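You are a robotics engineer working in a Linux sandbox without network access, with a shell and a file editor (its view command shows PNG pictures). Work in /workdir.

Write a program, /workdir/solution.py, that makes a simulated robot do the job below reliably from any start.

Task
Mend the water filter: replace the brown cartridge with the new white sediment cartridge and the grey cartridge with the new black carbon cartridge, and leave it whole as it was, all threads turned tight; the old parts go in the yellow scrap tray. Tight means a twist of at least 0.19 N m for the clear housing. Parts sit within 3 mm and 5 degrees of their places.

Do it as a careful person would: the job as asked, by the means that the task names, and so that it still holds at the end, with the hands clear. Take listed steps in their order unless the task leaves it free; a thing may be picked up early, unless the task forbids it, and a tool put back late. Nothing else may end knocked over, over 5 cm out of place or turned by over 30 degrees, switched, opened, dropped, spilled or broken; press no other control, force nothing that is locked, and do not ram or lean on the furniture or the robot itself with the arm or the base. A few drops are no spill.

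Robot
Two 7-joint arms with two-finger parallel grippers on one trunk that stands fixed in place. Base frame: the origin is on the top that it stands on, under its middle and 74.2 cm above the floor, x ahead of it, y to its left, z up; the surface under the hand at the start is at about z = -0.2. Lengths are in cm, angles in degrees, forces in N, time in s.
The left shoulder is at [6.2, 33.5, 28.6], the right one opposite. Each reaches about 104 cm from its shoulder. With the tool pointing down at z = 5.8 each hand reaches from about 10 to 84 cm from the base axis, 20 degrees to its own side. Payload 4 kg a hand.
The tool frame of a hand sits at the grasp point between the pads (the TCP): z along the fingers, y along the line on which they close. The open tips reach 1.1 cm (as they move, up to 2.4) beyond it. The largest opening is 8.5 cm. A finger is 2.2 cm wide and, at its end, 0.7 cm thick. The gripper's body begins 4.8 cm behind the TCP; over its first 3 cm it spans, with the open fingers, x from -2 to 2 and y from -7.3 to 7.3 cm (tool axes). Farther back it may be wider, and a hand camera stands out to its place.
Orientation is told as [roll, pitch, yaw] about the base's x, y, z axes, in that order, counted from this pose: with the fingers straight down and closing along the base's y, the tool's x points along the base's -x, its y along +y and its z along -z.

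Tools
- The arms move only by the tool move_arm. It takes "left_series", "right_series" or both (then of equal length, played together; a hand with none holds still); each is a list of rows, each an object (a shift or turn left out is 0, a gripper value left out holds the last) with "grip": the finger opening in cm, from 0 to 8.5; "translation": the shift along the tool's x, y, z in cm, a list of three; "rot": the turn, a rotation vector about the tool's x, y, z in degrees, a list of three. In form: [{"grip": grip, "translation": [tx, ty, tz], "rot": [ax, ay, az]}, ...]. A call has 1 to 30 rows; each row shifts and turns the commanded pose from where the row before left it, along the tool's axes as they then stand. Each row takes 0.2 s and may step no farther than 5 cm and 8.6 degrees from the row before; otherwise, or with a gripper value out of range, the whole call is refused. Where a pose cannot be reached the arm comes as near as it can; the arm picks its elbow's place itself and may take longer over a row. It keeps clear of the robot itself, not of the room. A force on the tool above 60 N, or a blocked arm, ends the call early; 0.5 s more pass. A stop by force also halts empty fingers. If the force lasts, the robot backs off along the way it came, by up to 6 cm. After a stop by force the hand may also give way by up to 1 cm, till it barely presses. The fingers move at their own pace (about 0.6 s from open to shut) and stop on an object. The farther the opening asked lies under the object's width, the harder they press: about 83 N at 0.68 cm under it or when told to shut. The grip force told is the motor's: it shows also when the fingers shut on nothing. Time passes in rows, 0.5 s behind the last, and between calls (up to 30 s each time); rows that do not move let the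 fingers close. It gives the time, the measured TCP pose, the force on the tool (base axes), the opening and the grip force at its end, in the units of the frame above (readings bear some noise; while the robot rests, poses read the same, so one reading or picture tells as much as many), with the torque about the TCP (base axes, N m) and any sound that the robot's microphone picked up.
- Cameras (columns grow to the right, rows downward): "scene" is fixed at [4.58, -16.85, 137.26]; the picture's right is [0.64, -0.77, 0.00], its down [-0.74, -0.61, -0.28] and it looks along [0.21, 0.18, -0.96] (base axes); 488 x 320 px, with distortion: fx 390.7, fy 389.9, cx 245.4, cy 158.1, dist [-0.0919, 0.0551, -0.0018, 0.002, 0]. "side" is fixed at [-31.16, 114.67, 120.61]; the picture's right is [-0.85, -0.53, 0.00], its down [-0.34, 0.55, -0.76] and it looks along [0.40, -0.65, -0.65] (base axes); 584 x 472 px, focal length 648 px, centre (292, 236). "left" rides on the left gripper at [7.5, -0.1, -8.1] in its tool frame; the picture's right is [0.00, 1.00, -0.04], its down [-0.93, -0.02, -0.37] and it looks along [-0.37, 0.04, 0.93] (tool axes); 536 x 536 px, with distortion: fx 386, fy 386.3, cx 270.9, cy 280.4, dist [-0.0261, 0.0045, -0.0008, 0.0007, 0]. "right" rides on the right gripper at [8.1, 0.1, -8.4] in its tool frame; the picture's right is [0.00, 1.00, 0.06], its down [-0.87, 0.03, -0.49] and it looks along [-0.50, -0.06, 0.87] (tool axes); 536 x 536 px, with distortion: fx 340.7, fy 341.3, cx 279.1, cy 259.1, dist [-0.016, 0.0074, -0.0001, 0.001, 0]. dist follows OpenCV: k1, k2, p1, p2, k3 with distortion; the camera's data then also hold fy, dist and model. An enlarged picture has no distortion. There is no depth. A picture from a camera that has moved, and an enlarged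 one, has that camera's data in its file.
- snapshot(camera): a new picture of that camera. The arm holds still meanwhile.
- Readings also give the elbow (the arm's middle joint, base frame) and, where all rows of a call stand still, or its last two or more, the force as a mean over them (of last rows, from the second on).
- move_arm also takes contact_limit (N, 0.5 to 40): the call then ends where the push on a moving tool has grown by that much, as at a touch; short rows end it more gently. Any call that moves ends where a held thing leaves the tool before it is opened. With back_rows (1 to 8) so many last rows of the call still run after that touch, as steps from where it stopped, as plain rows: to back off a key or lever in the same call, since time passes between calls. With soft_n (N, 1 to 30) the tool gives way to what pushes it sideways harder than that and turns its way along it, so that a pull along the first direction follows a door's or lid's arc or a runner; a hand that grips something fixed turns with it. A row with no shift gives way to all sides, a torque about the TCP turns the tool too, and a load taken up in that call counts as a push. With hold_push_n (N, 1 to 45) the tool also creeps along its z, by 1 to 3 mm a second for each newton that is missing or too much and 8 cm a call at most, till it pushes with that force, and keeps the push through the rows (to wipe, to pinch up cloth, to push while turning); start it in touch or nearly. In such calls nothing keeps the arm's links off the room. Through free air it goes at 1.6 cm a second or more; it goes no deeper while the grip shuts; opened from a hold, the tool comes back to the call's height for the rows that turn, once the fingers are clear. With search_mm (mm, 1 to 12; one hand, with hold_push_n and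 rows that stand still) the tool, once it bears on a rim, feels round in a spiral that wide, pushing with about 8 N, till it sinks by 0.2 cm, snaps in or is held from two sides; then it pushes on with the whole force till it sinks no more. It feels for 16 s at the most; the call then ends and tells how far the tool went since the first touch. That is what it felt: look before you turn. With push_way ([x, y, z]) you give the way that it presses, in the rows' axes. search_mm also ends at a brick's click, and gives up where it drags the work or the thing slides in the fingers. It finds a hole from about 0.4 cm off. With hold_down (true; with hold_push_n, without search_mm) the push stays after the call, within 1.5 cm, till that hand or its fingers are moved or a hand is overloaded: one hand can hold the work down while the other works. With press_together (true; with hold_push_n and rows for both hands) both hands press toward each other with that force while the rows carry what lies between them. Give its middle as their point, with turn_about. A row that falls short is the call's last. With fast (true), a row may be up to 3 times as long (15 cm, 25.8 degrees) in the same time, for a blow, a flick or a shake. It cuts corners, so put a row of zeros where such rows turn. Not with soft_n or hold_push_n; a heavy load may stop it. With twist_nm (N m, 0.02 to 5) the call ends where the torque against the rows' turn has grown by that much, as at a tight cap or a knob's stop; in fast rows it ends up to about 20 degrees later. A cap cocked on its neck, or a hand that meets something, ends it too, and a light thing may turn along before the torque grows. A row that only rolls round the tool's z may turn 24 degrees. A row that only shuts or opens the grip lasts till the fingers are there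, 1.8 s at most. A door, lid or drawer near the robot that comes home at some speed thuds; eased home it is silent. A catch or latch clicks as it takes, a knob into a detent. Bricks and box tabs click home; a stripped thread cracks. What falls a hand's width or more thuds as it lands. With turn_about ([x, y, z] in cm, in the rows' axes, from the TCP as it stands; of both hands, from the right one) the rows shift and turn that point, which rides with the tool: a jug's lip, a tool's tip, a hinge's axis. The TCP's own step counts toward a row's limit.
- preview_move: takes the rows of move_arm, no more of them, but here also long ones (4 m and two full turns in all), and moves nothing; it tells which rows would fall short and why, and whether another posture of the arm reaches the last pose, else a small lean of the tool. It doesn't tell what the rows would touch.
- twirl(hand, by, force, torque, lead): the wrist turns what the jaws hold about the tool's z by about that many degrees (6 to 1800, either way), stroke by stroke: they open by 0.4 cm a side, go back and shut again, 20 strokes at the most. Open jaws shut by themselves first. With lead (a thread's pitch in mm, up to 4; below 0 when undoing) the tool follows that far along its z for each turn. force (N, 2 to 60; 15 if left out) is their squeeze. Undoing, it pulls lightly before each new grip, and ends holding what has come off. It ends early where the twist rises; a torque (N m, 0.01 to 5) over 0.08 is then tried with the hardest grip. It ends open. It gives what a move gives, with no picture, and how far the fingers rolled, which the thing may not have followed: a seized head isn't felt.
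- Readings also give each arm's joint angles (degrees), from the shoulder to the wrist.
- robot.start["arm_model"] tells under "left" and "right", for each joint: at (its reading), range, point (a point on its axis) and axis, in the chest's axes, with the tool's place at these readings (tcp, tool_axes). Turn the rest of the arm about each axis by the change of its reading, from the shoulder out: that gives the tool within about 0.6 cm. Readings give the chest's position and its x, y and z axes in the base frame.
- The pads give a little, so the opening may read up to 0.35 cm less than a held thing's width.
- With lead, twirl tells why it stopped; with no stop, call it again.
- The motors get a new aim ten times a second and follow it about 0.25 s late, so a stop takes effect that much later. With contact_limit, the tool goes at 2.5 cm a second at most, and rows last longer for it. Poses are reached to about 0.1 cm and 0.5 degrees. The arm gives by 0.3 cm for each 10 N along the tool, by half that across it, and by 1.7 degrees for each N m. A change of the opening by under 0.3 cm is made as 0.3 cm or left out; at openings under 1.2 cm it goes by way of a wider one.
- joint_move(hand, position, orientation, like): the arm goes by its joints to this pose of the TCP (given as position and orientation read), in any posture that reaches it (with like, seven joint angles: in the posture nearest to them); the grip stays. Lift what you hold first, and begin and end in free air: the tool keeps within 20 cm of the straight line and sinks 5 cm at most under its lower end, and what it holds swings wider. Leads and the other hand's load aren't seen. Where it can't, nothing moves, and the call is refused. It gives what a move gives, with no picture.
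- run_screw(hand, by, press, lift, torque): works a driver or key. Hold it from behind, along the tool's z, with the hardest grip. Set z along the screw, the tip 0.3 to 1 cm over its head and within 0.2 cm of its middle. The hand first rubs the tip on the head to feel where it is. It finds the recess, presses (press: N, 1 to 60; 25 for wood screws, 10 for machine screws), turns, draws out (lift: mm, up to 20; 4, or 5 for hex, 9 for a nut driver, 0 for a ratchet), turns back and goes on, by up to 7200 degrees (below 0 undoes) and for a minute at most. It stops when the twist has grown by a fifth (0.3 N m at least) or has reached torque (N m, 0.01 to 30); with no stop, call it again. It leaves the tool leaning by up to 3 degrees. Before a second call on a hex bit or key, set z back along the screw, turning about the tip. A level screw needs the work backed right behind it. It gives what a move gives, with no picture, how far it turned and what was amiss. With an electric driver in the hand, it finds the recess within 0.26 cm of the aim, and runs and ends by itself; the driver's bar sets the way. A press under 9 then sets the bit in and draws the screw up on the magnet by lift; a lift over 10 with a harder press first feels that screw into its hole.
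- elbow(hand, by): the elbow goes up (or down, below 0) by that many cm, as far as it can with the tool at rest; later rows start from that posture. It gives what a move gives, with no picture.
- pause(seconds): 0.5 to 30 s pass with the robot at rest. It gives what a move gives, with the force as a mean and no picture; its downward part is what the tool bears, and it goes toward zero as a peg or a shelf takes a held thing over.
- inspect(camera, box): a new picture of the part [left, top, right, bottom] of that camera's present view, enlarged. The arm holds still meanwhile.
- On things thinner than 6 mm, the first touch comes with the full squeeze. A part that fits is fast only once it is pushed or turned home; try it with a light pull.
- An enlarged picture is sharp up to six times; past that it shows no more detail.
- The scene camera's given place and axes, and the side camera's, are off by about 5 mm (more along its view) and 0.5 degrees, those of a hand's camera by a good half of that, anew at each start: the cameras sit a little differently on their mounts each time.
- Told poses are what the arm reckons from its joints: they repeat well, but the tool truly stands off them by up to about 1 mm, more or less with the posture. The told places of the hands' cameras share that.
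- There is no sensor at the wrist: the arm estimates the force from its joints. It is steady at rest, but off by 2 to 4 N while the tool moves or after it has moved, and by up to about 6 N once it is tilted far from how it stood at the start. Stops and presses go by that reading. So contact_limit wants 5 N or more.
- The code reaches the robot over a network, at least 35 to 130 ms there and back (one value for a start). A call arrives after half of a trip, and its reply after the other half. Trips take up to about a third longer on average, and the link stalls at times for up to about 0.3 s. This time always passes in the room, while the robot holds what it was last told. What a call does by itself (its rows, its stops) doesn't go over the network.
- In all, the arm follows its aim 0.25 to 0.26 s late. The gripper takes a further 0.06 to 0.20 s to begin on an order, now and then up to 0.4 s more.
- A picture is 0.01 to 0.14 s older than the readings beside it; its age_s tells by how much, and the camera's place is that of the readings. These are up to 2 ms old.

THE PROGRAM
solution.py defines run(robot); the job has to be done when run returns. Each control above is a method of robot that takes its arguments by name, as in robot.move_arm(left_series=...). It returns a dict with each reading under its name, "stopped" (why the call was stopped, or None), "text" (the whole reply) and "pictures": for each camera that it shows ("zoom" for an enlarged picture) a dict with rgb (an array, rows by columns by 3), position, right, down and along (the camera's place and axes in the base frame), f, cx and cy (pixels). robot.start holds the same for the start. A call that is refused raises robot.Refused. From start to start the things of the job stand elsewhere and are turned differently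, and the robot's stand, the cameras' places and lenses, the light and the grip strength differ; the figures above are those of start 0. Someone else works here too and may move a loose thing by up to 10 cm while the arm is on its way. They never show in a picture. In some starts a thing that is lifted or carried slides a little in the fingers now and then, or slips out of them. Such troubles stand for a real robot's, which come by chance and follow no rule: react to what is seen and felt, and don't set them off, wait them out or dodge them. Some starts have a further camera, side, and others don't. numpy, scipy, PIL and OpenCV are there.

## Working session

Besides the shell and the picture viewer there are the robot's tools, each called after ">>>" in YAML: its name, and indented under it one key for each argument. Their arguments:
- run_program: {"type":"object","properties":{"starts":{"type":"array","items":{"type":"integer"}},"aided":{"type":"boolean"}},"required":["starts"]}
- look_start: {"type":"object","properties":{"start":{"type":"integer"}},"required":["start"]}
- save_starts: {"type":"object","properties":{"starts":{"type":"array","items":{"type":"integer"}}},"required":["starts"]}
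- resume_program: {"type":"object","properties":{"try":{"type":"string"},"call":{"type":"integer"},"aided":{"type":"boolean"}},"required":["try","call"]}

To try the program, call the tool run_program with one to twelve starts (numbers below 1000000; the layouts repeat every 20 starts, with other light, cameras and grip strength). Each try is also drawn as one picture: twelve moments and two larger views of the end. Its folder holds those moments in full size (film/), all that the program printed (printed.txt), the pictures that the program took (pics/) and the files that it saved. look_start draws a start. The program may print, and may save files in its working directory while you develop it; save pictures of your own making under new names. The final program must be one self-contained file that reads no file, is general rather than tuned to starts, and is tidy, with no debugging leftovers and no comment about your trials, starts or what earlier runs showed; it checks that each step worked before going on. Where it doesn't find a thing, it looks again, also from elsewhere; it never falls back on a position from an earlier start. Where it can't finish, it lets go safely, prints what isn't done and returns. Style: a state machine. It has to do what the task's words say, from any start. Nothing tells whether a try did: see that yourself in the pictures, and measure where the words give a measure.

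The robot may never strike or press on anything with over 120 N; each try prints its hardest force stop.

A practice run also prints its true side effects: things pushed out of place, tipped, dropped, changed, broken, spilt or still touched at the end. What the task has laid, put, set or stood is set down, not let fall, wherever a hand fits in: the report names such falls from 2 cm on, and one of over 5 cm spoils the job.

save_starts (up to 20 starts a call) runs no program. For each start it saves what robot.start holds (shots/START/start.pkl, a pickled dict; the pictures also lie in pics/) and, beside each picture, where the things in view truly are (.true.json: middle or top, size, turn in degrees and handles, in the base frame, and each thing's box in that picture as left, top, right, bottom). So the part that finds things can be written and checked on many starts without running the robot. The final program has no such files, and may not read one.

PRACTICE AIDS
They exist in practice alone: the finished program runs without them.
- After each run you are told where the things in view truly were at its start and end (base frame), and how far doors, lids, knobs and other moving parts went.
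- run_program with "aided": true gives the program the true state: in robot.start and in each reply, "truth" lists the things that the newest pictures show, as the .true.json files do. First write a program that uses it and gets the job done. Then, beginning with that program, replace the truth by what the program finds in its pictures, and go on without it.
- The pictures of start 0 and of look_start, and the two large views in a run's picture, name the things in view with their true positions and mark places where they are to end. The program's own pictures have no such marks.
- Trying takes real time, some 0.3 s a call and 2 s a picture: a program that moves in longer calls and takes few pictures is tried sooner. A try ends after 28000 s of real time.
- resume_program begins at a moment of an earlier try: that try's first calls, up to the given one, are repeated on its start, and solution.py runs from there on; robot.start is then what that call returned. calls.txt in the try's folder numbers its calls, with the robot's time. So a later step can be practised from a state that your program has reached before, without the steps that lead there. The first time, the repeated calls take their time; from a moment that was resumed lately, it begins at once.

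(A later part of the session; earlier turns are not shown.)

```bash
cd /workdir && cat src/a_head.py src/d_arm.py src/e_bench.py
```

```text
"""Mend the water filter: swap both cartridges, scrap the old ones and close the filter again.

Lengths are in cm, angles in degrees and forces in N, in the base frame unless said otherwise.
"""
from collections import Counter
from copy import copy
from dataclasses import dataclass, replace
from enum import Enum, auto
from itertools import combinations, product

import cv2
import numpy as np
from scipy.optimize import least_squares
from scipy.spatial.distance import cdist
from scipy.spatial.transform import Rotation


@dataclass(frozen=True)
class Kind:
    """A kind of part, with its size at scale 1."""
    name: str
    colour: str
    radius: float
    height: float
    rims: tuple         # its circular edges, as shares of its height and of its radius
    seat_level: float   # height of its foot over the deck when it is in place
    bite: float         # how far the fingertips go down its sides
    reversible: bool    # whether either end may be up


HOUSING = Kind("clear housing", "any", 2.65, 11.7, ((0, 1), (0.11, 1.03), (0.115, 0.9), (1, 0.99)), 0.0, 3.8, False)
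CAP = Kind("blue end cap", "blue", 1.46, 1.9, ((0, 1), (0, 0.42), (1, 0.91)), 8.8, 1.55, False)
BROWN = Kind("brown cartridge", "brown", 1.72, 8.8, ((0, 1), (0, 0.41), (1, 1), (1, 0.41)), 0.0, 4.8, True)
GREY = replace(BROWN, name="grey cartridge", colour="any")
WHITE = replace(BROWN, name="white sediment cartridge", colour="white")
BLACK = replace(BROWN, name="black carbon cartridge", colour="black")

# The filter's design at scale 1; its true scale is measured from the spacing of its seats.
SEAT_SPACING = 10.2
BASE_SIZE = np.array([22.4, 10.2, 3.7])
POST_RADIUS, POST_HEIGHT = 0.6, 10.1
RING_RADIUS, RING_HEIGHT = 2.25, 0.95
SPOUT_CENTRE, SPOUT_SIZE = np.array([12.3, 2.8, 3.9]), np.array([5.8, 1.0, 7.8])
THREAD_PITCH, THREAD_TURN = 0.3, 720.0

TRAY_SIDE, TRAY_HEIGHT, TRAY_FLOOR = 13.6, 2.5, 0.4
LEAFLET_WIDTH, LEAFLET_HEIGHT, LEAFLET_LEAN, LEAFLET_DEPTH = 42.0, 26.5, 13.5, 20.5
BOARD_THICKNESS = 1.0
MAST_FOOT = np.array([-2.0, 0.0, 0.0])

WIDE_OPEN = 8.5
SQUEEZE = 1.0               # how far under a part's width the fingers are told to close
CONFIRMED = 0.18            # the likeness from which on a part counts as seen where it is expected
RECOGNISED = 0.3            # and anywhere else
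TOUCH = 6.0                 # the force that counts as a touch
BRACE_FORCE = 30.0          # with which one hand holds the filter down
TIGHT_TWIST = 0.5           # N m: well over the 0.19 asked, as the reading is coarse

UP = np.array([0.0, 0.0, 1.0])
ACROSS = np.array([0.0, 1.0, 0.0])
FINGERS_DOWN = np.diag([-1.0, 1.0, -1.0])


class Setback(Exception):
    """A step did not work out; the state machine takes stock and tries again."""


# ---------------------------------------------------------------- geometry

def unit(v):
    return v / np.maximum(np.linalg.norm(v, axis=-1, keepdims=True), 1e-9)


def heading(degrees):
    return np.array([np.cos(np.radians(degrees)), np.sin(np.radians(degrees)), 0.0])


def bearing(v):
    return float(np.degrees(np.arctan2(v[1], v[0])))


def level_distance(a, b):
    return float(np.hypot(a[0] - b[0], a[1] - b[1]))


def at_height(point, z):
    return np.array([point[0], point[1], z])


def turn(axis, degrees):
    """The rotation about an axis by an angle, or a stack of them for an array of angles."""
    return Rotation.from_rotvec(np.multiply.outer(np.radians(degrees), axis)).as_matrix()


def tool_axes(yaw, lean=0.0):
    """Tool axes with the fingers down, then tipped by `lean` about the line that they close on."""
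    return turn(UP, yaw) @ FINGERS_DOWN @ turn(ACROSS, lean)


def angle_between(a, b):
    return float(np.degrees(np.arccos(np.clip(a @ b, -1, 1))))


@dataclass
class Pose:
    """A position and axes, or a stack of them."""
    position: np.ndarray
    axes: np.ndarray

    @staticmethod
    def stack(poses):
        return Pose(np.array([pose.position for pose in poses]), np.array([pose.axes for pose in poses]))

    def __getitem__(self, index):
        return Pose(self.position[index], self.axes[index])

    def shifted(self, shift):
        return Pose(self.position + shift, self.axes)

    def raised(self, height):
        return self.shifted(UP * height)

    def turned(self, rotation, pivot):
        return Pose(pivot + rotation @ (self.position - pivot), rotation @ self.axes)

    def carry(self, points):
        """Points given in this pose's frame, in the base frame."""
        return self.position[..., None, :] + np.asarray(points) @ np.swapaxes(self.axes, -1, -2)


@dataclass
class Balls:
    centres: np.ndarray
    radii: np.ndarray

    def distance(self, points):
        centres = self.centres.reshape(-1, 3)
        gaps = cdist(points.reshape(-1, 3), centres) - np.resize(self.radii, len(centres))
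        return gaps.min(1).reshape(points.shape[:-1])


def _box_distance(excess):
    return np.linalg.norm(np.maximum(excess, 0), axis=-1) + np.minimum(excess.max(axis=-1), 0)


@dataclass
class Box:
    centre: np.ndarray
    axes: np.ndarray
    size: np.ndarray

    def distance(self, points):
        return _box_distance(np.abs((points - self.centre) @ self.axes) - np.asarray(self.size) / 2)

    def outline(self, _eye, grown=0.0):
        """The corners, which enclose its silhouette from anywhere."""
        corners = np.array(list(product((-1, 1), repeat=3))) * (np.asarray(self.size) / 2 + grown)
        return Pose(self.centre, self.axes).carry(corners)

    def contour(self, eye):
        """Points round the silhouette of a level box seen from above, its corners left out."""
        half, eye = np.asarray(self.size) / 2, (eye - self.centre) @ self.axes
        points = []
        for x, y in ((1, 0), (0, 1), (-1, 0), (0, -1)):
            level = -1 if eye[:2] @ (x, y) > half[:2] @ np.abs((x, y)) else 1
            points += [(x - y * run, y + x * run, level) for run in np.linspace(-0.75, 0.75, 14)]
        return Pose(self.centre, self.axes).carry(points * half)


@dataclass
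class Cylinder:
    centre: np.ndarray
    axis: np.ndarray
    radius: float
    height: float

    @property
    def top(self):
        return self.centre + self.axis * self.height / 2

    @property
    def foot(self):
        return self.centre - self.axis * self.height / 2

    @property
    def upright(self):
        return abs(self.axis[2]) > 0.9

    @property
    def rise(self):
        """How far it reaches above, and below, its centre."""
        return abs(self.axis[2]) * self.height / 2 + np.hypot(*self.axis[:2]) * self.radius

    @property
    def core(self):
        """Three points on the axis, about which balls of its radius fill it."""
        span = max(self.height / 2 - self.radius, 0)
        return self.centre[..., None, :] + self.axis[..., None, :] * np.array([[-span], [0], [span]])

    def distance(self, points):
        offset = points - self.centre
        along = offset @ self.axis
        across = np.linalg.norm(offset - along[..., None] * self.axis, axis=-1)
        return _box_distance(np.stack([across - self.radius, np.abs(along) - self.height / 2], -1))

    def out_of(self, pose):
        """This cylinder, given in a pose's frame, in the base frame."""
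        return replace(self, centre=pose.position + pose.axes @ self.centre, axis=pose.axes @ self.axis)

    def into(self, pose):
        return replace(self, centre=(self.centre - pose.position) @ pose.axes, axis=self.axis @ pose.axes)

    def outline(self, eye, grown=0.0, count=12):
        """Points round the silhouette seen from `eye`: foot arc, side, top arc, side.

        Centre and axis may be stacks of many poses.
        """
        radius, half = self.radius + grown, self.height / 2 + grown
        centre, axis = self.centre[..., None, :], self.axis[..., None, :]
        rise = np.sum((eye - centre) * axis, -1, keepdims=True)
        across = eye - centre - rise * axis + 1e-6
        facing = unit(across)
        sideways = np.cross(axis, facing)
        tangent = np.arccos(np.minimum(radius / np.linalg.norm(across, axis=-1, keepdims=True), 0.999))
        run = np.linspace(-1, 1, 2 * count + 1)[1::2, None]

        def point(angle, level):
            return centre + level * axis + radius * (np.cos(angle) * facing + np.sin(angle) * sideways)

        def arc(end):
            far_side = np.pi + end * run * (np.pi - tangent)
            return point(np.where(rise * end > half, far_side, -end * run * tangent), end * half)

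        return np.concatenate([arc(-1), point(tangent, run * half), arc(1), point(-tangent, -run * half)], -2)

    def circle(self, radius, count=24):
        """Points round a circle on the top face."""
        first = unit(np.cross(self.axis, [0.6, 0.8, 0.1]))
        angle = np.linspace(0, 2 * np.pi, count, endpoint=False)[:, None]
        return self.top + radius * (np.cos(angle) * first + np.sin(angle) * np.cross(self.axis, first))


def standing(foot, radius, height):
    return Cylinder(foot + UP * height / 2, UP, radius, height)


# ---------------------------------------------------------------- the arms

class Link:
    """The robot's controls, and its newest readings."""

    def __init__(self, robot):
        self.robot = robot
        self.readings = dict(robot.start)
        self.snapped = False    # whether the last sound of a push fit was that of going home

    def call(self, control, **arguments):
        try:
            reply = getattr(self.robot, control)(**arguments)
        except self.robot.Refused as refusal:
            raise Setback(f"the robot refused a call ({refusal})") from refusal
        self.readings.update(reply)
        sounds = " ".join(line for line in reply["text"].splitlines() if line.startswith("heard"))
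        if "snap" in sounds or "pop" in sounds:
            self.snapped = sounds.rfind("snap") > sounds.rfind("pop")
        return reply

    def picture(self, camera):
        return self.call("snapshot", camera=camera)["pictures"][camera]


def hand_balls(opening):
    """Rows of (x, y, z, radius) that enclose a hand with a little to spare, in the tool frame."""
    tip, gap = fingertip(opening), opening / 2
    half = [(x, gap + 0.35, tip - back, 0.65) for x in (-0.55, 0.55) for back in (0.6, 1.6)]
    half += [(0, gap + 0.9, tip - 2.9, 1.4), (0, gap + 1.6, tip - 4.5, 1.9),
             (0, 5.3, -6.2, 2.3), (0, 2.2, -6.4, 2.3), (5.5, 2.5, -17, 3.6)]
    middle = [(0, 0, -9.5, 4.4), (0, 0, -14, 4.9), (0, 0, -19, 5.2), (0, 0, -25, 5.6),
              (8, 0, -8.5, 3.3), (5, 0, -11, 3.0)]
    return np.array(half + [(x, -y, z, radius) for x, y, z, radius in half] + middle)


class Arm:
    """One arm: its geometry with the elbow up, its moves, and the part that it holds."""

    def __init__(self, link, side):
        self.link, self.side = link, side
        self.sign = 1 if side == "left" else -1
        model = link.readings["arm_model"][side]
        points = np.array([*model["point"], model["tcp"]]) + link.readings["chest position"]
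        self.shoulder = at_height(points[0], points[1][2])
        self.lengths = np.linalg.norm(np.diff(points[1::2], axis=0), axis=1)
        self.limits = np.array(model["range"]) + np.outer([5, 5, 5, 1.5, 5, 3, 8], [1, -1])
        self.limits[3, 0], self.limits[5, 0] = 25, 12
        self.mount = np.zeros(6)
        self.part = None
        self.load = None

    def reading(self, name):
        return np.array(self.link.readings[f"{self.side}_{name}"], float)

    @property
    def pose(self):
        axes = Rotation.from_euler("xyz", self.reading("orientation"), degrees=True).as_matrix()
        return Pose(self.reading("position"), axes @ FINGERS_DOWN)

    @property
    def joints(self):
        return self.reading("joint angles")

    @property
    def opening(self):
        return float(self.reading("width"))

    @property
    def squeezing(self):
        return self.reading("grip_force") > 6

    @property
    def held(self):
        """The held part's shape in the base frame."""
        return self.load.out_of(self.pose)

    def solve(self, pose):
        """The joint angles that reach a pose with the elbow straight up."""
        upper, fore, hand = self.lengths
        x, y, z = np.moveaxis(pose.position - hand * pose.axes[..., 2] - self.shoulder, -1, 0)
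        swing = np.arctan2(y, x)
        bend = np.arccos(np.clip((x * x + y * y + z * z - upper ** 2 - fore ** 2) / (2 * upper * fore), -1, 1))
        pitch = np.arctan2(np.hypot(x, y), z) - np.arctan2(fore * np.sin(bend), upper + fore * np.cos(bend))
        forearm = turn(UP, np.degrees(swing)) @ turn(ACROSS, np.degrees(pitch + bend))
        wrist = np.swapaxes(forearm, -1, -2) @ pose.axes
        twist = np.arctan2(wrist[..., 1, 2], wrist[..., 0, 2])
        nod = np.arccos(np.clip(wrist[..., 2, 2], -1, 1))
        roll = np.arctan2(-wrist[..., 2, 1], wrist[..., 2, 0])
        sign = self.sign
        return np.degrees(np.stack([-sign * swing, pitch, 0 * pitch, bend, sign * twist, nod, sign * roll], -1))

    def reaches(self, joints):
        return np.all((joints > self.limits[:, 0]) & (joints < self.limits[:, 1]), -1)

    def chain(self, joints):
        """The elbow, the wrist and the tool's pose at these joint angles."""
        upper, fore, hand = self.lengths
        q, sign = np.moveaxis(joints, -1, 0), self.sign
        axes = turn(UP, -sign * q[0]) @ turn(ACROSS, q[1])
        elbow = self.shoulder + upper * axes[..., 2]
        axes = axes @ turn(UP, sign * q[2]) @ turn(ACROSS, q[3])
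        wrist = elbow + fore * axes[..., 2]
        axes = axes @ turn(UP, sign * q[4]) @ turn(ACROSS, q[5]) @ turn(UP, sign * q[6] + 180)
        return elbow, wrist, Pose(wrist + hand * axes[..., 2], axes)

    def balls(self, joints, opening, load=None):
        """Balls that enclose the arm, its hand and a load at these joint angles."""
        elbow, wrist, pose = self.chain(joints)
        local = hand_balls(opening)
        if load is not None:
            span = max(load.height / 2 - 0.8 * load.radius, 0)
            local = np.vstack([local] + [(*(load.centre + load.axis * along), 1.2 * load.radius)
                                         for along in np.linspace(-span, span, 4)])
        links = [end + (elbow - end) * share for end in (wrist, self.shoulder) for share in np.linspace(0, 1, 6)]
        return Balls(np.concatenate([pose.carry(local[:, :3]), np.stack(links, -2)], -2),
                     np.concatenate([local[:, 3], np.full(len(links), 7.0)]))

    @property
    def body(self):
        return self.balls(self.joints, self.opening)

    def act(self, control, **arguments):
        """Make a call; returns why it stopped early, if it did."""
        stopped = self.link.call(control, **arguments)["stopped"]
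        if self.part and not self.squeezing:
            self.link.call("pause", seconds=0.5)
            if not self.squeezing:
                part = self.give_up_part(Place.LOST)
                raise Setback(f"the {part.kind.name} slipped out of the fingers")
        return stopped

    def give_up_part(self, place):
        """Note that the held part has left the hand."""
        part = self.part
        part.shape, part.place = self.held, place
        self.part = self.load = None
        return part

    def play(self, rows, **options):
        for first in range(0, len(rows), 30):
            stopped = self.act("move_arm", **{f"{self.side}_series": rows[first:first + 30]}, **options)
            if stopped:
                return stopped
        return None

    def move(self, goal, step=2.0, **options):
        """Go straight to a pose in rows of that length."""
        start = self.pose
        shift = goal.position - start.position
        spin = Rotation.from_matrix(start.axes.T @ goal.axes).as_rotvec(degrees=True)
        count = int(np.ceil(max(np.linalg.norm(shift) / step, np.linalg.norm(spin) / 6, 1)))
        rows = []
        for index in range(count):
            axes = start.axes @ Rotation.from_rotvec(spin * index / count, degrees=True).as_matrix()
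            rows.append({"translation": (shift @ axes / count).tolist(), "rot": (spin / count).tolist()})
        return self.play(rows, **options)

    def glide(self, goal):
        """Go straight to a pose through free air, and correct what is left."""
        for _ in range(3):
            if self.move(goal):
                raise Setback("the hand was stopped on its way")
            probes = [(0, 0, 0), (0, 0, 8)]
            if np.linalg.norm(self.pose.carry(probes) - goal.carry(probes), axis=1).max() < 0.12:
                break

    def swing(self, start, end):
        """Go from one set of joint angles to another, in legs on which the tool keeps near a straight line."""
        poses = self.chain(np.linspace(start, end, 9))[2]
        path = poses.position
        stray = np.linalg.norm(path - np.linspace(path[0], path[-1], 9), axis=1).max()
        if stray > 10 or path[:, 2].min() < path[[0, -1], 2].min() - 2.5:
            self.swing(start, (start + end) / 2)
            self.swing((start + end) / 2, end)
            return
        angles = Rotation.from_matrix(poses.axes[-1] @ FINGERS_DOWN).as_euler("xyz", degrees=True)
        if self.act("joint_move", hand=self.side, position=path[-1].tolist(), orientation=angles.tolist(),
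                    like=end.tolist()):
            raise Setback("the arm was stopped on its way")

    def feel(self, goal, step=0.5):
        """Go slowly toward a pose; returns whether something is in the way.

        The force reading is coarse, so a touch counts only once it is felt a second time.
        """
        while self.move(goal, step, contact_limit=TOUCH):
            onward = unit(goal.position - self.pose.position) * 0.6
            if self.move(self.pose.shifted(onward), 0.1, contact_limit=TOUCH):
                return True
        return False

    def roll(self, degrees, step, lead=0.0, **options):
        """Turn about the tool's z, following a thread of that pitch."""
        count = int(np.ceil(abs(degrees) / step))
        row = {"rot": [0, 0, degrees / count], "translation": [0, 0, lead * degrees / count / 360]}
        return self.play([row] * count, **options)

    def press(self, force, rows=8, **options):
        self.play([{}] * rows, hold_push_n=force, **options)

    def grip(self, opening):
        self.play([{"grip": float(np.clip(opening, 0, WIDE_OPEN))}])


# ---------------------------------------------------------------- what is where

class Place(Enum):
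    LOST = auto()
    LOOSE = auto()
    HELD = auto()
    SEATED = auto()
    SCRAPPED = auto()


@dataclass(eq=False)
class Part:
    kind: Kind
    seat: "Seat"
    place: Place
    shape: Cylinder = None


class Seat:
    """One of the filter's two seats, with the parts that belong to it."""

    def __init__(self, side, old, new):
        self.side = side
        self.housing, self.cap, self.old = (Part(kind, self, Place.SEATED) for kind in (HOUSING, CAP, old))
        self.new = Part(new, self, Place.LOST)
        self.parts = [self.housing, self.cap, self.old, self.new]
        self.turned = 0.0       # how far the housing has been screwed on since it was last off
        self.tight = self.crooked = False


class Bench:
    """All that is known of the things on the bench."""

    def __init__(self):
        self.seats = [Seat(-1, BROWN, WHITE), Seat(1, GREY, BLACK)]
        self.parts = [part for seat in self.seats for part in seat.parts]
        self.deck = None        # pose of the base's top between the seats, with x toward the spout
        self.scale = 1.0
        self.in_doubt = False   # whether the filter or the tray has left its place
        self.tray = None
        self.fixtures = []
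        self.spots = None       # points of the board and the table with clear, flat ground round them

    @property
    def board(self):
        return self.deck.position[2] - BASE_SIZE[2] * self.scale

    @property
    def table(self):
        return self.board - BOARD_THICKNESS

    @property
    def ceiling(self):
        """The height over which things are carried."""
        return self.deck.position[2] + HOUSING.height * self.scale + 3.5

    def socket(self, seat, deck=None):
        deck = deck or self.deck
        return deck.position + deck.axes[:, 0] * seat.side * SEAT_SPACING / 2 * self.scale

    def ring(self, seat, deck=None):
        return standing(self.socket(seat, deck), RING_RADIUS * self.scale, RING_HEIGHT * self.scale)

    def post(self, seat):
        return standing(self.socket(seat), POST_RADIUS * self.scale, POST_HEIGHT * self.scale)

    def upright(self, kind, foot):
        return standing(foot, kind.radius * self.scale, kind.height * self.scale)

    def home(self, part, deck=None):
        """A part's shape when it is in its place on the filter."""
        return self.upright(part.kind, self.socket(part.seat, deck) + UP * part.kind.seat_level * self.scale)

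    def marks(self, seat, deck=None):
        """The blue things that show at a seat: its cap, and its ring unless the housing covers it."""
        return ([self.home(seat.cap, deck)] * (seat.cap.place is Place.SEATED)
                + [self.ring(seat, deck)] * (seat.housing.place is not Place.SEATED))

    def in_tray(self, part):
        offset = (part.shape.centre - self.tray.centre) @ self.tray.axes
        return bool(np.all(np.abs(offset[:2]) < self.tray.size[:2] / 2 - 1))

    def set_deck(self, deck):
        self.deck = deck
        for part in self.parts:
            if part.place is Place.SEATED:
                part.shape = self.home(part)

    def filter_shapes(self):
        deck, scale = self.deck, self.scale
        return [Box(deck.position - UP * BASE_SIZE[2] * scale / 2, deck.axes, BASE_SIZE * scale),
                Box(deck.position + deck.axes @ SPOUT_CENTRE * scale, deck.axes, SPOUT_SIZE * scale)]

    def tray_walls(self):
        if self.tray is None:
            return []
        tray = self.tray
        return [Box(tray.centre + tray.axes[:, index] * side * (tray.size[index] / 2 - 0.3), tray.axes,
                    np.where(np.arange(3) == index, 0.6, tray.size)) for index in (0, 1) for side in (-1, 1)]

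    def things(self, without=()):
        """The shapes of all that stands on the bench, but for the given parts."""
        parts = [part.shape for part in self.parts if part.place not in (Place.LOST, Place.HELD) and part not in without]
        posts = [self.post(seat) for seat in self.seats if not set(seat.parts) <= set(without)]
        return parts + posts + self.filter_shapes() + self.tray_walls() + self.fixtures

    def ground(self, level=None):
        return Box(UP * ((self.board if level is None else level) - 50.4), np.eye(3), (999, 999, 100))
```

```bash
cd /workdir && cat src/f_plan.py
```

```text
# ---------------------------------------------------------------- planning and moving

BLOCKED = 1000.0    # a cost from which on a pose cannot be used
STEEPEST_LEAN = 70


def crowding(balls, obstacles, margin=2.5):
    """For each pose of a stack of balls, a cost that grows as they come near the obstacles."""
    gaps = np.array([(shape.distance(balls.centres) - balls.radii).min(-1) for shape in obstacles])
    return (np.maximum(margin - gaps, 0) ** 2).sum(0) + BLOCKED * (gaps.min(0) < 0)


@dataclass
class Grasp:
    arm: Arm
    pose: Pose
    opening: float


def open_width(shape):
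    return min(2 * shape.radius + 2.0, WIDE_OPEN)


def grasps(part, lean, skew=0, bank=0, aside=0):
    """All poses that hold a part across its axis near one end, the tool leaning against that axis.

    For a lying part in a tight place they may be skewed about the vertical, banked about its axis
    or set aside; it then swivels or rolls into the closing fingers.
    """
    shape = part.shape
    if shape.upright:
        frames = tool_axes(np.arange(0, 360, 12))
    else:
        level = unit(np.cross(UP, shape.axis))
        ends = (1, -1) if part.kind.reversible else (1,)
        frames = np.array([np.column_stack([np.cross(y, z), y, z])
                           for z in np.outer(ends, -shape.axis) for y in (level, -level)])
    behind = shape.radius - 1.15
    corner = behind * np.cos(np.radians(lean)) + 1.1 * abs(np.sin(np.radians(lean)))
    pivot = shape.centre - frames[..., 2] * (shape.height / 2 - part.kind.bite + corner)
    axes = turn(UP, skew) @ frames @ turn(UP, bank) @ turn(ACROSS, lean)
    return Pose(pivot + axes @ [0, aside, behind - fingertip(2 * shape.radius)], axes)


def grasp_styles(shape, leans):
    """Rows of (cost, lean, skew, bank, aside) for taking a part, the plainest first."""
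    if shape.upright:
        return sorted((0.3 * abs(lean), lean, 0, 0, 0) for lean in leans)
    slack = (WIDE_OPEN - open_width(shape)) / 2
    return sorted((60 * (abs(lean) > STEEPEST_LEAN) + 6 * abs(skew) + 9 * abs(bank) + 5 * abs(aside),
                   lean, 14 * skew, 14 * bank, slack * aside)
                  for lean in leans for skew, bank, aside in product((-1, 0, 1), repeat=3))


def in_hand(part, pose):
    """A part's shape in the tool frame once the fingers have closed on it and centred it."""
    load = part.shape.into(pose)
    axis = unit(load.axis * [1, 0, 1])
    if part.kind.reversible and axis @ (load.centre - UP * fingertip(2 * load.radius) / 2) > 0:
        axis = -axis
    return replace(load, centre=load.centre * [1, 0, 1], axis=axis)


def standing_lean(load):
    """The lean of the tool at which a held part stands upright."""
    return float(np.degrees(np.arctan2(load.axis[0], -load.axis[2])))


def placements(load, feet):
    """Poses that stand a held part on each of these points, or lay it there if it cannot be stood up."""
    lean = standing_lean(load)
    if abs(lean) > STEEPEST_LEAN:
        lean -= 90 * np.sign(lean)
    axes = tool_axes(np.arange(0, 360, 15), lean)
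    centres = np.asarray(feet) + UP * replace(load, axis=axes[0] @ load.axis).rise
    return Pose((centres[:, None] - axes @ load.centre).reshape(-1, 3), np.tile(axes, (len(centres), 1, 1)))


class Pilot:
    """Chooses poses that the arms can take without touching anything, and brings them there."""

    def __init__(self, bench, arms):
        self.bench, self.arms = bench, arms
        self.holder = None      # the arm that is holding the filter down
        self.variety = 0.0      # grows when a step fails, so that it is not tried the same way again
        self.random = np.random.default_rng(0)

    def other(self, arm):
        return self.arms[arm is self.arms[0]]

    def obstacles(self, without=(), ground=None):
        if self.bench.deck is None:
            return [self.bench.ground(LEAFLET_HEIGHT)]
        return self.bench.things(without) + [self.bench.ground(ground)]

    def rest_pose(self, arm):
        """A pose beside the arm's own shoulder, out of the other arm's way."""
        bearings = arm.sign * np.array([55, 30, 5, -20])
        poses = Pose(at_height(arm.shoulder, 37) + 24 * turn(UP, bearings)[..., 0], tool_axes(bearings + 180))
        costs = crowding(arm.balls(arm.solve(poses), WIDE_OPEN), self.bench.fixtures + [self.bench.ground(0)], 6)
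        return poses[int(np.argmin(costs))]

    def parked_body(self, arm):
        """The room that an arm takes up while the other one works."""
        return arm.body if arm is self.holder else arm.balls(arm.solve(self.rest_pose(arm)), WIDE_OPEN)

    def column_costs(self, arm, poses, opening, foot_level, obstacles):
        """The cost of each pose and of the way straight up from it, until a foot at that level clears all."""
        rise = max(self.bench.ceiling - foot_level, 3)
        column = np.array([arm.solve(poses.raised(rise * share)) for share in (0, 0.2, 0.45, 0.7, 1)])
        costs = BLOCKED * ~arm.reaches(column).all(0)
        for joints in column:
            free = costs < BLOCKED
            if free.any():
                costs[free] = np.maximum(costs[free], crowding(arm.balls(joints[free], opening), obstacles))
        costs += self.variety * self.random.random(len(costs))
        return costs + (np.ptp(column[..., 4:], axis=0).max(-1) / 50) ** 3 + (column[0, :, 6] / 150) ** 4

    def best_placement(self, arm, load, feet, foot_costs, without=()):
        poses = placements(load, feet)
        level = min(foot[2] for foot in feet)
        obstacles = self.obstacles(without, min(level, self.bench.board)) + [self.parked_body(self.other(arm))]
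        costs = self.column_costs(arm, poses, 2 * load.radius + 1.5, level, obstacles)
        costs += np.repeat(foot_costs + self.variety * self.random.random(len(feet)), len(costs) // len(feet))
        if abs(standing_lean(load)) > STEEPEST_LEAN:
            # A part that is laid down needs room at its top end, to be taken from there and stood up.
            laid = load.out_of(poses)
            retakes = Pose(laid.top + UP * 2, tool_axes(np.degrees(np.arctan2(laid.axis[:, 1], laid.axis[:, 0])), 45))
            costs += np.minimum(self.column_costs(arm, retakes, open_width(load), level, obstacles), 50)
        return costs.min(), poses[int(np.argmin(costs))]

    def best_grasp(self, part, arms, leans, targets, without=()):
        """The best grasp for bringing a part to one of the targets, which are points with their costs, or None."""
        feet, foot_costs = targets
        lowest, best = BLOCKED, None
        level = part.shape.centre[2] - part.shape.rise
        beside = part.seat.parts if level_distance(part.shape.centre, self.bench.socket(part.seat)) < 1 else [part]
        for arm in arms if len(feet) else ():
            obstacles = self.obstacles(beside, min(level, self.bench.board)) + [self.parked_body(self.other(arm))]
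            for cost, lean, skew, bank, aside in grasp_styles(part.shape, leans):
                cost += 0.1 * level_distance(arm.shoulder, part.shape.centre) + self.variety * self.random.random()
                if cost >= lowest:
                    continue
                poses, opening = grasps(part, lean, skew, bank, aside), open_width(part.shape) + 2 * abs(aside)
                costs = cost + self.column_costs(arm, poses, opening, level, obstacles)
                if costs.min() < lowest:
                    pose = poses[int(np.argmin(costs))]
                    cost = costs.min() + self.best_placement(arm, in_hand(part, pose), feet, foot_costs, [part, *without])[0]
                    if cost < lowest:
                        lowest, best = cost, Grasp(arm, pose, opening)
        return best

    def best_nudge(self, part):
        """How shut fingers best bear on top of a part, and the way in which to roll or drag it into the open."""
        shape, things = part.shape, self.bench.things([part])
        ways = turn(UP, np.arange(0, 360, 20))[..., 0]
        cores = shape.core + (ways[:, None] * np.arange(2, 22, 2)[:, None])[:, :, None]
        gaps, room = (np.min([thing.distance(cores + UP * height) for thing in things], (0, 3)) for height in (0, 7))
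        passable = np.minimum.accumulate(gaps, 1) > min(shape.radius, shape.height / 2) - 0.3
        merit = (np.minimum(gaps, 6) + np.minimum(room, 11) - np.arange(10) / 4) * passable
        way = ways[int(np.argmax(merit.max(1) + 0.2 * gaps[:, 0]))]
        leans = np.repeat([0, 20, 40, -20], 12)
        axes = tool_axes(np.tile(np.arange(0, 360, 30), 4), leans)
        poses = Pose(shape.centre + UP * (shape.rise + 1.2) - 0.5 * way - axes[..., 2] * fingertip(0), axes)
        options = []
        for arm in self.arms:
            costs = self.column_costs(arm, poses, 0, shape.centre[2], things + [self.parked_body(self.other(arm))])
            costs += 0.2 * np.abs(leans)
            options.append((costs.min(), Grasp(arm, poses[int(np.argmin(costs))], 0)))
        cost, grasp = min(options, key=lambda option: option[0])
        return grasp if cost < BLOCKED else None, way

    def parking_spots(self, arm, part, keep_free):
        """Free points of the bench within the arm's reach, and how unwelcome each is."""
        bench = self.bench
        spots = bench.spots[np.abs(np.linalg.norm((bench.spots - arm.shoulder)[:, :2], axis=1) - 45) < 19]
        margins = [(shape, 5) for shape in bench.filter_shapes()] + [(shape, 9) for shape in bench.fixtures]
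        margins += [(bench.tray, 6), (keep_free, 3)] + [(bench.home(seat.housing), 8) for seat in bench.seats]
        margins += [(other.shape, 8 if other.shape.axis[2] > 0.9 else 20) for other in bench.parts
                    if other is not part and other.place is Place.LOOSE]
        costs = 0.2 * np.linalg.norm(spots - bench.socket(part.seat), axis=1) + 3 * (spots[:, 2] < bench.board - 0.5)
        for shape, margin in margins:
            gap = np.minimum(shape.distance(spots + UP * 1.5), shape.distance(spots + UP * 14)) - part.shape.radius
            costs += 0.4 * np.maximum(margin - gap, 0) ** 2 + BLOCKED * (gap < 1.5)
        hand = Balls(spots[:, None] + np.outer(part.shape.height + np.arange(8, 50, 8), UP), 6.0)
        costs += crowding(hand, bench.things([part]) + [keep_free], 4)
        chosen = []
        for index in np.argsort(costs):
            if costs[index] < BLOCKED and all(level_distance(spots[index], spots[other]) > 3 for other in chosen):
                chosen.append(index)
            if len(chosen) == 24:
                break
        return spots[chosen], costs[chosen]

    def tray_spots(self, part):
        """Points on the tray's floor, the corners first so that room is left for more."""
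        bench, tray = self.bench, self.bench.tray
        room = np.array(tray.size[:2]) / 2 - part.shape.radius - 1.8
        offsets = np.array([(x, y) for x in (-1, 0, 1) for y in (-1, 0, 1)])
        floor = np.full((len(offsets), 1), TRAY_FLOOR - tray.size[2] / 2)
        spots = Pose(tray.centre, tray.axes).carry(np.hstack([offsets * room, floor]))
        others = [other.shape for other in bench.parts if other is not part and other.place in (Place.LOOSE, Place.SCRAPPED)]
        costs = 3.0 * (offsets == 0).sum(1)
        if others:
            costs += crowding(Balls(spots[:, None] + UP * 1.5, part.shape.radius + 0.6), others, 4)
        return spots, costs

    def stroke(self, arm, seat, holder_body):
        """The best stroke for turning a housing with this arm: its cost, its middle pose and its angle."""
        poses = grasps(replace(seat.housing, shape=self.bench.home(seat.housing)), 0)
        obstacles = self.obstacles(seat.parts) + [holder_body]
        costs = self.column_costs(arm, poses, 2 * HOUSING.radius * self.bench.scale + 1.5,
                                  self.bench.deck.position[2], obstacles)
        options = []
        for half in (6, 5, 4):
            worst = np.max([np.roll(costs, shift) for shift in range(-half, half + 1)], 0) + 5 * (6 - half)
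            options.append((worst.min(), poses[int(np.argmin(worst))], 2 * half * 360 / len(costs)))
        return min(options, key=lambda option: option[0])

    def brace_room(self, arm, pose):
        """The room that an arm needs to press on the deck from this pose; its hand sags as it presses."""
        sagged = pose.turned(turn(unit(np.cross(pose.axes[:, 2], UP)), 5), pose.position)
        return arm.balls(arm.solve(Pose.stack([pose, sagged])), 0)

    def best_brace(self, arm):
        """The cost and the pose with which this arm's shut fingers best press on the deck between the seats."""
        bench = self.bench
        options = []
        for side, skew, tilt, roll in product((-1, 1), range(-45, 46, 15), (35, 42, 50), (-110, -90, -70, 70, 90, 110)):
            axes = tool_axes(bearing(side * bench.deck.axes[:, 1]) + skew, tilt) @ turn(UP, roll)
            point = bench.deck.position + side * 2.6 * bench.scale * bench.deck.axes[:, 1]
            options.append(Pose(point + UP * 0.6 - axes[:, 2] * fingertip(0), axes))
        poses = Pose.stack(options)
        housings = [bench.home(seat.housing) for seat in bench.seats]
        costs = self.column_costs(arm, poses.raised(1.0), 0, bench.deck.position[2], self.obstacles() + housings)
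        best = (BLOCKED, None)
        for index in np.argsort(costs)[:30]:
            if costs[index] < best[0]:
                body = self.brace_room(arm, poses[index])
                cost = costs[index] + sum(self.stroke(self.other(arm), seat, body)[0] for seat in bench.seats)
                best = min(best, (cost, poses[index]), key=lambda option: option[0])
        return best

    def aloft(self, arm, pose):
        """The pose, raised until the fingers and their load are over everything on the bench."""
        lowest = pose.position[2] - 2.5
        if arm.load is not None:
            load = arm.load.out_of(pose)
            lowest = min(lowest, load.centre[2] - load.rise)
        return pose.raised(max(self.bench.ceiling - lowest, 0)) if self.bench.deck else pose

    def rise(self, arm):
        goal = self.aloft(arm, arm.pose)
        if goal.position[2] > arm.pose.position[2] + 0.5 and arm.move(goal):
            raise Setback("the hand was stopped on its way up")

    def routes(self, arm, goal):
        """Lists of joint angles that lead to a pose: the plain ones first, then detours with the arm drawn in."""
        start, end, rest = arm.joints, arm.solve(goal), arm.solve(self.rest_pose(arm))
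        onward, inward = self.random.random((2, 60, 7))
        detours = (start + (end - start) * onward) * (1 - inward) + rest * inward
        detours[:, 0], detours[:, 2] = start[0] + (end - start)[0] * onward[:, 0], 0
        for detour, lift in product([[], [rest], *detours[:, None]], (0, 7, 14)):
            stops = [arm.solve(arm.pose.raised(lift)), *detour, arm.solve(goal.raised(lift))] if lift else detour
            yield [start, *filter(arm.reaches, stops), end]

    def travel(self, arm, goal):
        """Bring a hand to a pose over the bench, by the simplest route on which nothing is in the way."""
        self.rise(arm)
        obstacles = self.obstacles() + [self.other(arm).body]
        best = (np.inf, None)
        for index, route in enumerate(self.routes(arm, goal)):
            samples = np.concatenate([np.linspace(a, b, 20)[1:] for a, b in zip(route, route[1:])])
            cost = crowding(arm.balls(samples, arm.opening, arm.load), obstacles, 2).max() + len(route)
            best = min(best, (cost + 0.3 * self.variety * self.random.random(), route), key=lambda option: option[0])
            if best[0] < 3 + index / 20:
                break
        cost, route = best
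        if cost > max(BLOCKED, crowding(arm.balls(arm.joints, arm.opening, arm.load), obstacles, 2) + 8):
            raise Setback("there is no clear way for the arm")
        for start, end in zip(route, route[1:]):
            arm.swing(start, end)

    def rest(self, arm):
        if arm is self.holder:
            self.holder = None
        goal = self.rest_pose(arm)
        if np.linalg.norm(arm.pose.position - goal.position) > 3:
            self.travel(arm, goal)

    def release(self):
        """Stop holding the filter down; the working arm gets out of the way first."""
        if self.holder:
            self.rest(self.other(self.holder))
            self.rest(self.holder)

    def make_room(self, arm):
        """Free an arm for work: it stops holding the filter, and the other one, if idle, gets out of its way."""
        if self.other(arm) is not self.holder:
            self.rest(self.other(arm))
        if arm is self.holder:
            self.holder = None
            self.rise(arm)
```

```bash
cd /workdir && head -c 9000 runs/019_start230/log.txt | cut -c1-420
```

```text
== SURVEY None fitter None real 0 cpu 1
1 t3 joint r 0  [30.95, -18.03, 36.99] [0.0, 0.1, -20.0] F [-1.4, 0.6, -1.7] Tz -0.03 w 8.51 g 0 j3 -1 j7 129  
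2 snapshot right
3 t8 joint r 0  [30.99, -17.99, 37.0] [0.0, -0.1, -110.0] F [1.6, -0.4, -2.9] Tz 0.0 w 8.51 g 0 j3 -5 j7 40  
4 snapshot right
5 t14 joint r 0  [30.97, -18.02, 37.0] [-0.1, 0.0, 160.2] F [0.2, -0.3, -2.0] Tz -0.16 w 8.51 g 0 j3 -8 j7 -50  
6 snapshot right
7 t20 joint r 0  [30.96, -18.02, 36.98] [-0.1, -0.2, 70.3] F [1.5, -2.3, -1.5] Tz -0.11 w 8.51 g 0 j3 -2 j7 -140  
8 snapshot right
9 t22 joint l 0  [30.95, 17.98, 36.99] [-0.1, 0.1, 19.9] F [0.2, -1.2, 0.2] Tz 0.04 w 8.51 g 0 j3 -1 j7 130  
10 snapshot left
11 t27 joint l 0  [30.96, 18.0, 36.96] [0.1, -0.2, 110.2] F [-0.6, -1.0, -0.6] Tz -0.09 w 8.51 g 0 j3 -5 j7 40  
12 snapshot left
13 t33 joint l 0  [30.96, 17.99, 37.0] [0.2, -0.1, -160.3] F [-0.1, -0.6, -0.4] Tz -0.07 w 8.51 g 0 j3 -8 j7 -50  
14 snapshot left
15 t39 joint l 0  [30.96, 17.98, 36.95] [0.1, 0.0, -69.9] F [-0.1, -1.3, 0.0] Tz -0.08 w 8.51 g 0 j3 -1 j7 -141  
16 snapshot left
17 t49 joint r 0  [19.72, -52.65, 36.96] [0.1, 0.0, 124.9] F [1.3, -0.7, -2.3] Tz 0.01 w 8.51 g 0 j3 1 j7 0  
18 t50 move_ l 1  [30.96, 17.98, 36.95] [0.1, 0.0, -69.9] F [-0.3, -1.4, 0.0] Tz -0.09 w 8.51 g 0 j3 -1 j7 -141  
19 t52 joint l 0  [48.03, 4.2, 24.2] [0.0, 0.2, -99.9] F [1.1, -0.1, 1.1] Tz -0.08 w 8.51 g 0 j3 1 j7 -114  
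20 snapshot left
21 t59 joint l 0  [47.99, 4.18, 24.22] [-0.2, 0.0, 140.1] F [-1.6, -0.4, -0.6] Tz -0.07 w 8.51 g 0 j3 0 j7 5  
22 snapshot left
23 t66 joint l 0  [48.0, 4.22, 24.17] [-0.2, 0.0, 20.3] F [-2.1, -0.1, -1.2] Tz -0.08 w 8.51 g 0 j3 -3 j7 124  
24 snapshot left
25 t70 joint l 0  [40.1, 4.21, 24.2] [0.3, -40.1, -0.2] F [-1.0, 0.5, 0.0] Tz -0.24 w 8.51 g 0 j3 2 j7 74  
26 snapshot left
27 t72 joint l 0  [41.96, -0.86, 24.16] [0.2, -40.1, 39.7] F [-1.8, -1.1, -0.1] Tz -0.23 w 8.51 g 0 j3 -1 j7 59  
28 snapshot left
29 t76 joint l 0  [28.54, 24.71, 36.92] [0.0, -0.1, 160.3] F [-0.6, -0.6, 0.3] Tz -0.12 w 8.51 g 0 j3 1 j7 0  ['the left upper arm leant on something, up to 31 N']
30 t77 move_ r 1  [19.71, -52.65, 36.95] [0.1, 0.0, 124.9] F [1.4, -0.5, -2.2] Tz 0.01 w 8.51 g 0 j3 1 j7 0  ['the left upper arm leant on something, up to 35 N', 'hardest press of base, trunk or arm so far: 35 N']
31 t80 joint r 0  [46.66, -37.82, 33.96] [0.6, 0.1, 132.4] F [-0.6, -0.6, -0.5] Tz -0.05 w 8.51 g 0 j3 -2 j7 -42  ['the left upper arm leant on something, up to 35 N', 'hardest press of base, trunk or arm so far: 35 N']
32 t83 joint r 0  [48.04, 4.25, 24.24] [0.0, -0.1, 139.9] F [2.0, 0.3, -1.4] Tz -0.04 w 8.51 g 0 j3 0 j7 -82  ['the left upper arm leant on something, up to 34 N', 'hardest press of base, trunk or arm so far: 35 N']
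33 snapshot right
34 t90 joint r 0  [48.02, 4.18, 24.22] [0.1, 0.1, -99.9] F [-0.1, -0.5, -2.0] Tz -0.05 w 8.51 g 0 j3 -2 j7 38  ['the left upper arm leant on something, up to 34 N', 'hardest press of base, trunk or arm so far: 35 N']
35 snapshot right
36 t97 joint r 0  [48.01, 4.22, 24.24] [0.2, 0.1, 20.1] F [-1.4, -1.0, -1.1] Tz 0.0 w 8.51 g 0 j3 -2 j7 158  ['the left upper arm leant on something, up to 27 N', 'hardest press of base, trunk or arm so far: 35 N']
37 snapshot right
38 t101 joint r 0  [40.61, 1.49, 24.23] [-0.2, -39.9, 20.1] F [0.2, -0.3, -1.5] Tz 0.0 w 8.51 g 0 j3 0 j7 88  ['the left upper arm leant on something, up to 29 N', 'hardest press of base, trunk or arm so far: 35 N']
39 snapshot right
40 t106 joint r 0  [50.81, -6.3, 19.61] [12.0, -5.2, -121.8] F [0.8, -0.5, -0.9] Tz -0.11 w 8.51 g 0 j3 1 j7 15  ['the left upper arm leant on something, up to 30 N', 'hardest press of base, trunk or arm so far: 35 N']
41 t110 joint r 0  [54.02, -0.87, 24.17] [0.0, -40.2, 139.9] F [0.2, -0.7, -1.7] Tz -0.06 w 8.51 g 0 j3 0 j7 -59  ['the left upper arm leant on something, up to 27 N', 'hardest press of base, trunk or arm so far: 35 N']
42 snapshot right
43 snapshot scene
  SEE search black carbon cartridge 0.54 (array([23.05, 11.6 ,  4.76]), array([0., 0., 1.])) TRUE (array([23.1, 11.6,  4.8]), 0) cpu 9
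44 t128 joint r 0  [48.63, -38.26, 35.13] [-9.9, -17.9, 132.8] F [-2.1, -0.4, -2.4] Tz -0.04 w 8.51 g 0 j3 0 j7 -29  ['the left upper arm leant on something, up to 33 N', 'hardest press of base, trunk or arm so far: 35 N']
45 t130 joint r 0  [19.73, -52.68, 37.02] [-0.2, 0.0, 125.0] F [0.3, 0.3, -2.0] Tz -0.1 w 8.51 g 0 j3 0 j7 1  ['the left upper arm leant on something, up to 27 N', 'hardest press of base, trunk or arm so far: 35 N']
46 t131 move_ l 1  [28.56, 24.71, 36.95] [0.0, -0.1, 160.2] F [-0.2, -0.6, 0.5] Tz -0.12 w 8.51 g 0 j3 1 j7 0  ['the left upper arm leant on something, up to 27 N', 'hardest press of base, trunk or arm so far: 35 N']
47 t132 joint l 0  [28.62, 24.02, 36.39] [0.1, -0.1, 156.9] F [0.0, 1.0, 0.9] Tz -0.17 w 8.51 g 0 j3 0 j7 2 stopped (left hand): the arm was blocked; the commanded pose is now the measured one ['the left upper arm leant on something, up to 55 N', 'hardest press of base, trunk or arm so far: 48 N', 'stops so far: 1']
SETBACK the arm was stopped on its way
== RECOVER None fitter None real 170 cpu 21
== SURVEY None fitter None real 170 cpu 21
48 t140 joint l 0  [41.03, 22.0, 36.99] [-0.1, 0.2, 20.1] F [-1.1, -0.5, -0.9] Tz -0.1 w 8.51 g 0 j3 -1 j7 143  ['the left upper arm leant on something, up to 29 N', 'hardest press of base, trunk or arm so far: 48 N', 'stops so far: 1']
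49 snapshot left
50 t146 joint l 0  [41.02, 21.99, 36.97] [0.0, 0.1, 109.8] F [0.7, -0.6, 0.2] Tz -0.13 w 8.51 g 0 j3 -1 j7 53  ['hardest press of base, trunk or arm so far: 48 N', 'stops so far: 1']
51 snapshot left
52 t151 joint l 0  [31.41, 25.3, 35.45] [-1.1, -3.3, 179.0] F [-0.3, -0.2, 0.2] Tz -0.04 w 8.51 g 0 j3 0 j7 -16  ['hardest press of base, trunk or arm so far: 48 N', 'stops so far: 1']
53 t152 joint l 0  [41.07, 22.03, 36.95] [-0.2, -0.2, -160.0] F [-0.6, -0.9, 0.5] Tz -0.06 w 8.51 g 0 j3 0 j7 -37  ['hardest press of base, trunk or arm so far: 48 N', 'stops so far: 1']
54 snapshot left
55 t158 joint l 0  [40.99, 22.02, 36.98] [0.1, 0.0, -70.1] F [-0.9, -1.6, -0.5] Tz -0.14 w 8.51 g 0 j3 2 j7 -127  ['hardest press of base, trunk or arm so far: 48 N', 'stops so far: 1']
56 snapshot left
57 t166 joint r 0  [40.97, -21.97, 37.01] [-0.1, 0.0, -20.2] F [0.5, -1.7, -3.0] Tz -0.01 w 8.51 g 0 j3 -1 j7 142  ['hardest press of base, trunk or arm so far: 48 N', 'stops so far: 1']
58 snapshot right
59 t172 joint r 0  [41.02, -21.97, 36.98] [0.0, 0.0, -109.8] F [-0.7, -0.4, -0.1] Tz -0.04 w 8.51 g 0 j3 0 j7 53  ['hardest press of base, trunk or arm so far: 48 N', 'stops so far: 1']
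60 snapshot right
61 t178 joint r 0  [40.99, -21.99, 36.97] [-0.2, -0.1, 159.8] F [-0.8, -1.2, -1.9] Tz -0.06 w 8.51 g 0 j3 2 j7 -37  ['hardest press of base, trunk or arm so far: 48 N', 'stops so far: 1']
62 snapshot right
63 t184 joint r 0  [41.04, -22.0, 36.99] [-0.2, -0.1, 70.1] F [0.6, -0.8, -2.2] Tz 0.08 w 8.51 g 0 j3 4 j7 -127  ['hardest press of base, trunk or arm so far: 48 N', 'stops so far: 1']
64 snapshot right
65 t194 joint r 0  [19.76, -52.72, 36.99] [-0.2, -0.1, 125.1] F [-1.3, -0.2, -1.4] Tz -0.09 w 8.51 g 0 j3 1 j7 0  ['hardest press of base, trunk or arm so far: 48 N', 'stops so far: 1']
66 t194 move_ l 1  [40.99, 22.02, 36.98] [0.1, 0.0, -70.2] F [-0.9, -1.8, -0.6] Tz -0.16 w 8.51 g 0 j3 2 j7 -127  ['hardest press of base, trunk or arm so far: 48 N', 'stops so far: 1']
67 t197 joint l 0  [48.0, 4.56, 23.73] [0.0, 0.2, -99.8] F [-0.3, -1.8, -0.3] Tz -0.09 w 8.51 g 0 j3 1 j7 -114  ['hardest press of base, trunk or arm so far: 48 N', 'stops so far: 1']
68 snapshot left
69 t204 joint l 0  [47.96, 4.46, 23.72] [-0.1, 0.0, 140.1] F [0.9, -1.3, 1.9] Tz -0.07 w 8.51 g 0 j3 0 j7 6  ['hardest press of base, trunk or arm so far: 48 N', 'stops so far: 1']
70 snapshot left
71 t211 joint l 0  [47.98, 4.5, 23.73] [-0.2, 0.0, 20.2] F [0.4, -0.4, 0.1] Tz -0.09 w 8.51 g 0 j3 -2 j7 125  ['hardest press of base, trunk or arm so far: 48 N', 'stops so far: 1']
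72 snapshot left
73 t215 joint l 0  [39.98, 4.45, 23.72] [0.4, -39.9, -0.3] F [-0.1, 0.3, -0.3] Tz -0.24 w 8.51 g 0 j3 2 j7 73  ['hardest press of base, trunk or arm so far: 48 N', 'stops so far: 1']
74 snapshot left
75 t218 joint l 0  [41.8, -0.69, 23.66] [0.1, -40.1, 40.1] F [-0.8, 0.0, -1.5] Tz -0.29 w 8.51 g 0 j3 0 j7 59  ['hardest press of base, trunk or arm so far: 48 N', 'stops so far: 1']
76 snapshot left
77 t222 joint l 0  [28.58, 24.7, 36.8] [0.0, -0.6, 159.9] F [0.8, 0.0, -0.8] Tz -0.1 w 8.51 g 0 j3 2 j7 0  ['the left upper arm leant on something, up to 41 N', 'hardest press of base, trunk or arm so far: 48 N', 'stops so far: 1']
78 t222 move_ r 1  [19.79, -52.73, 36.96] [-0.2, -0.2, 125.2] F [-2.1, -1.1, -2.0] Tz -0.09 w 8.51 g 0 j3 1 j7 0  ['the left upper arm leant on something, up to 53 N', 'hardest press of base, trunk or arm so far: 53 N', 'stops so far: 1']
79 t225 joint r 0  [46.89, -37.84, 33.82] [0.1, 0.2, 132.4] F [-3.4, -0.4, -0.1] Tz -0.04 w 8.51 g 0 j3 0 j7 
```

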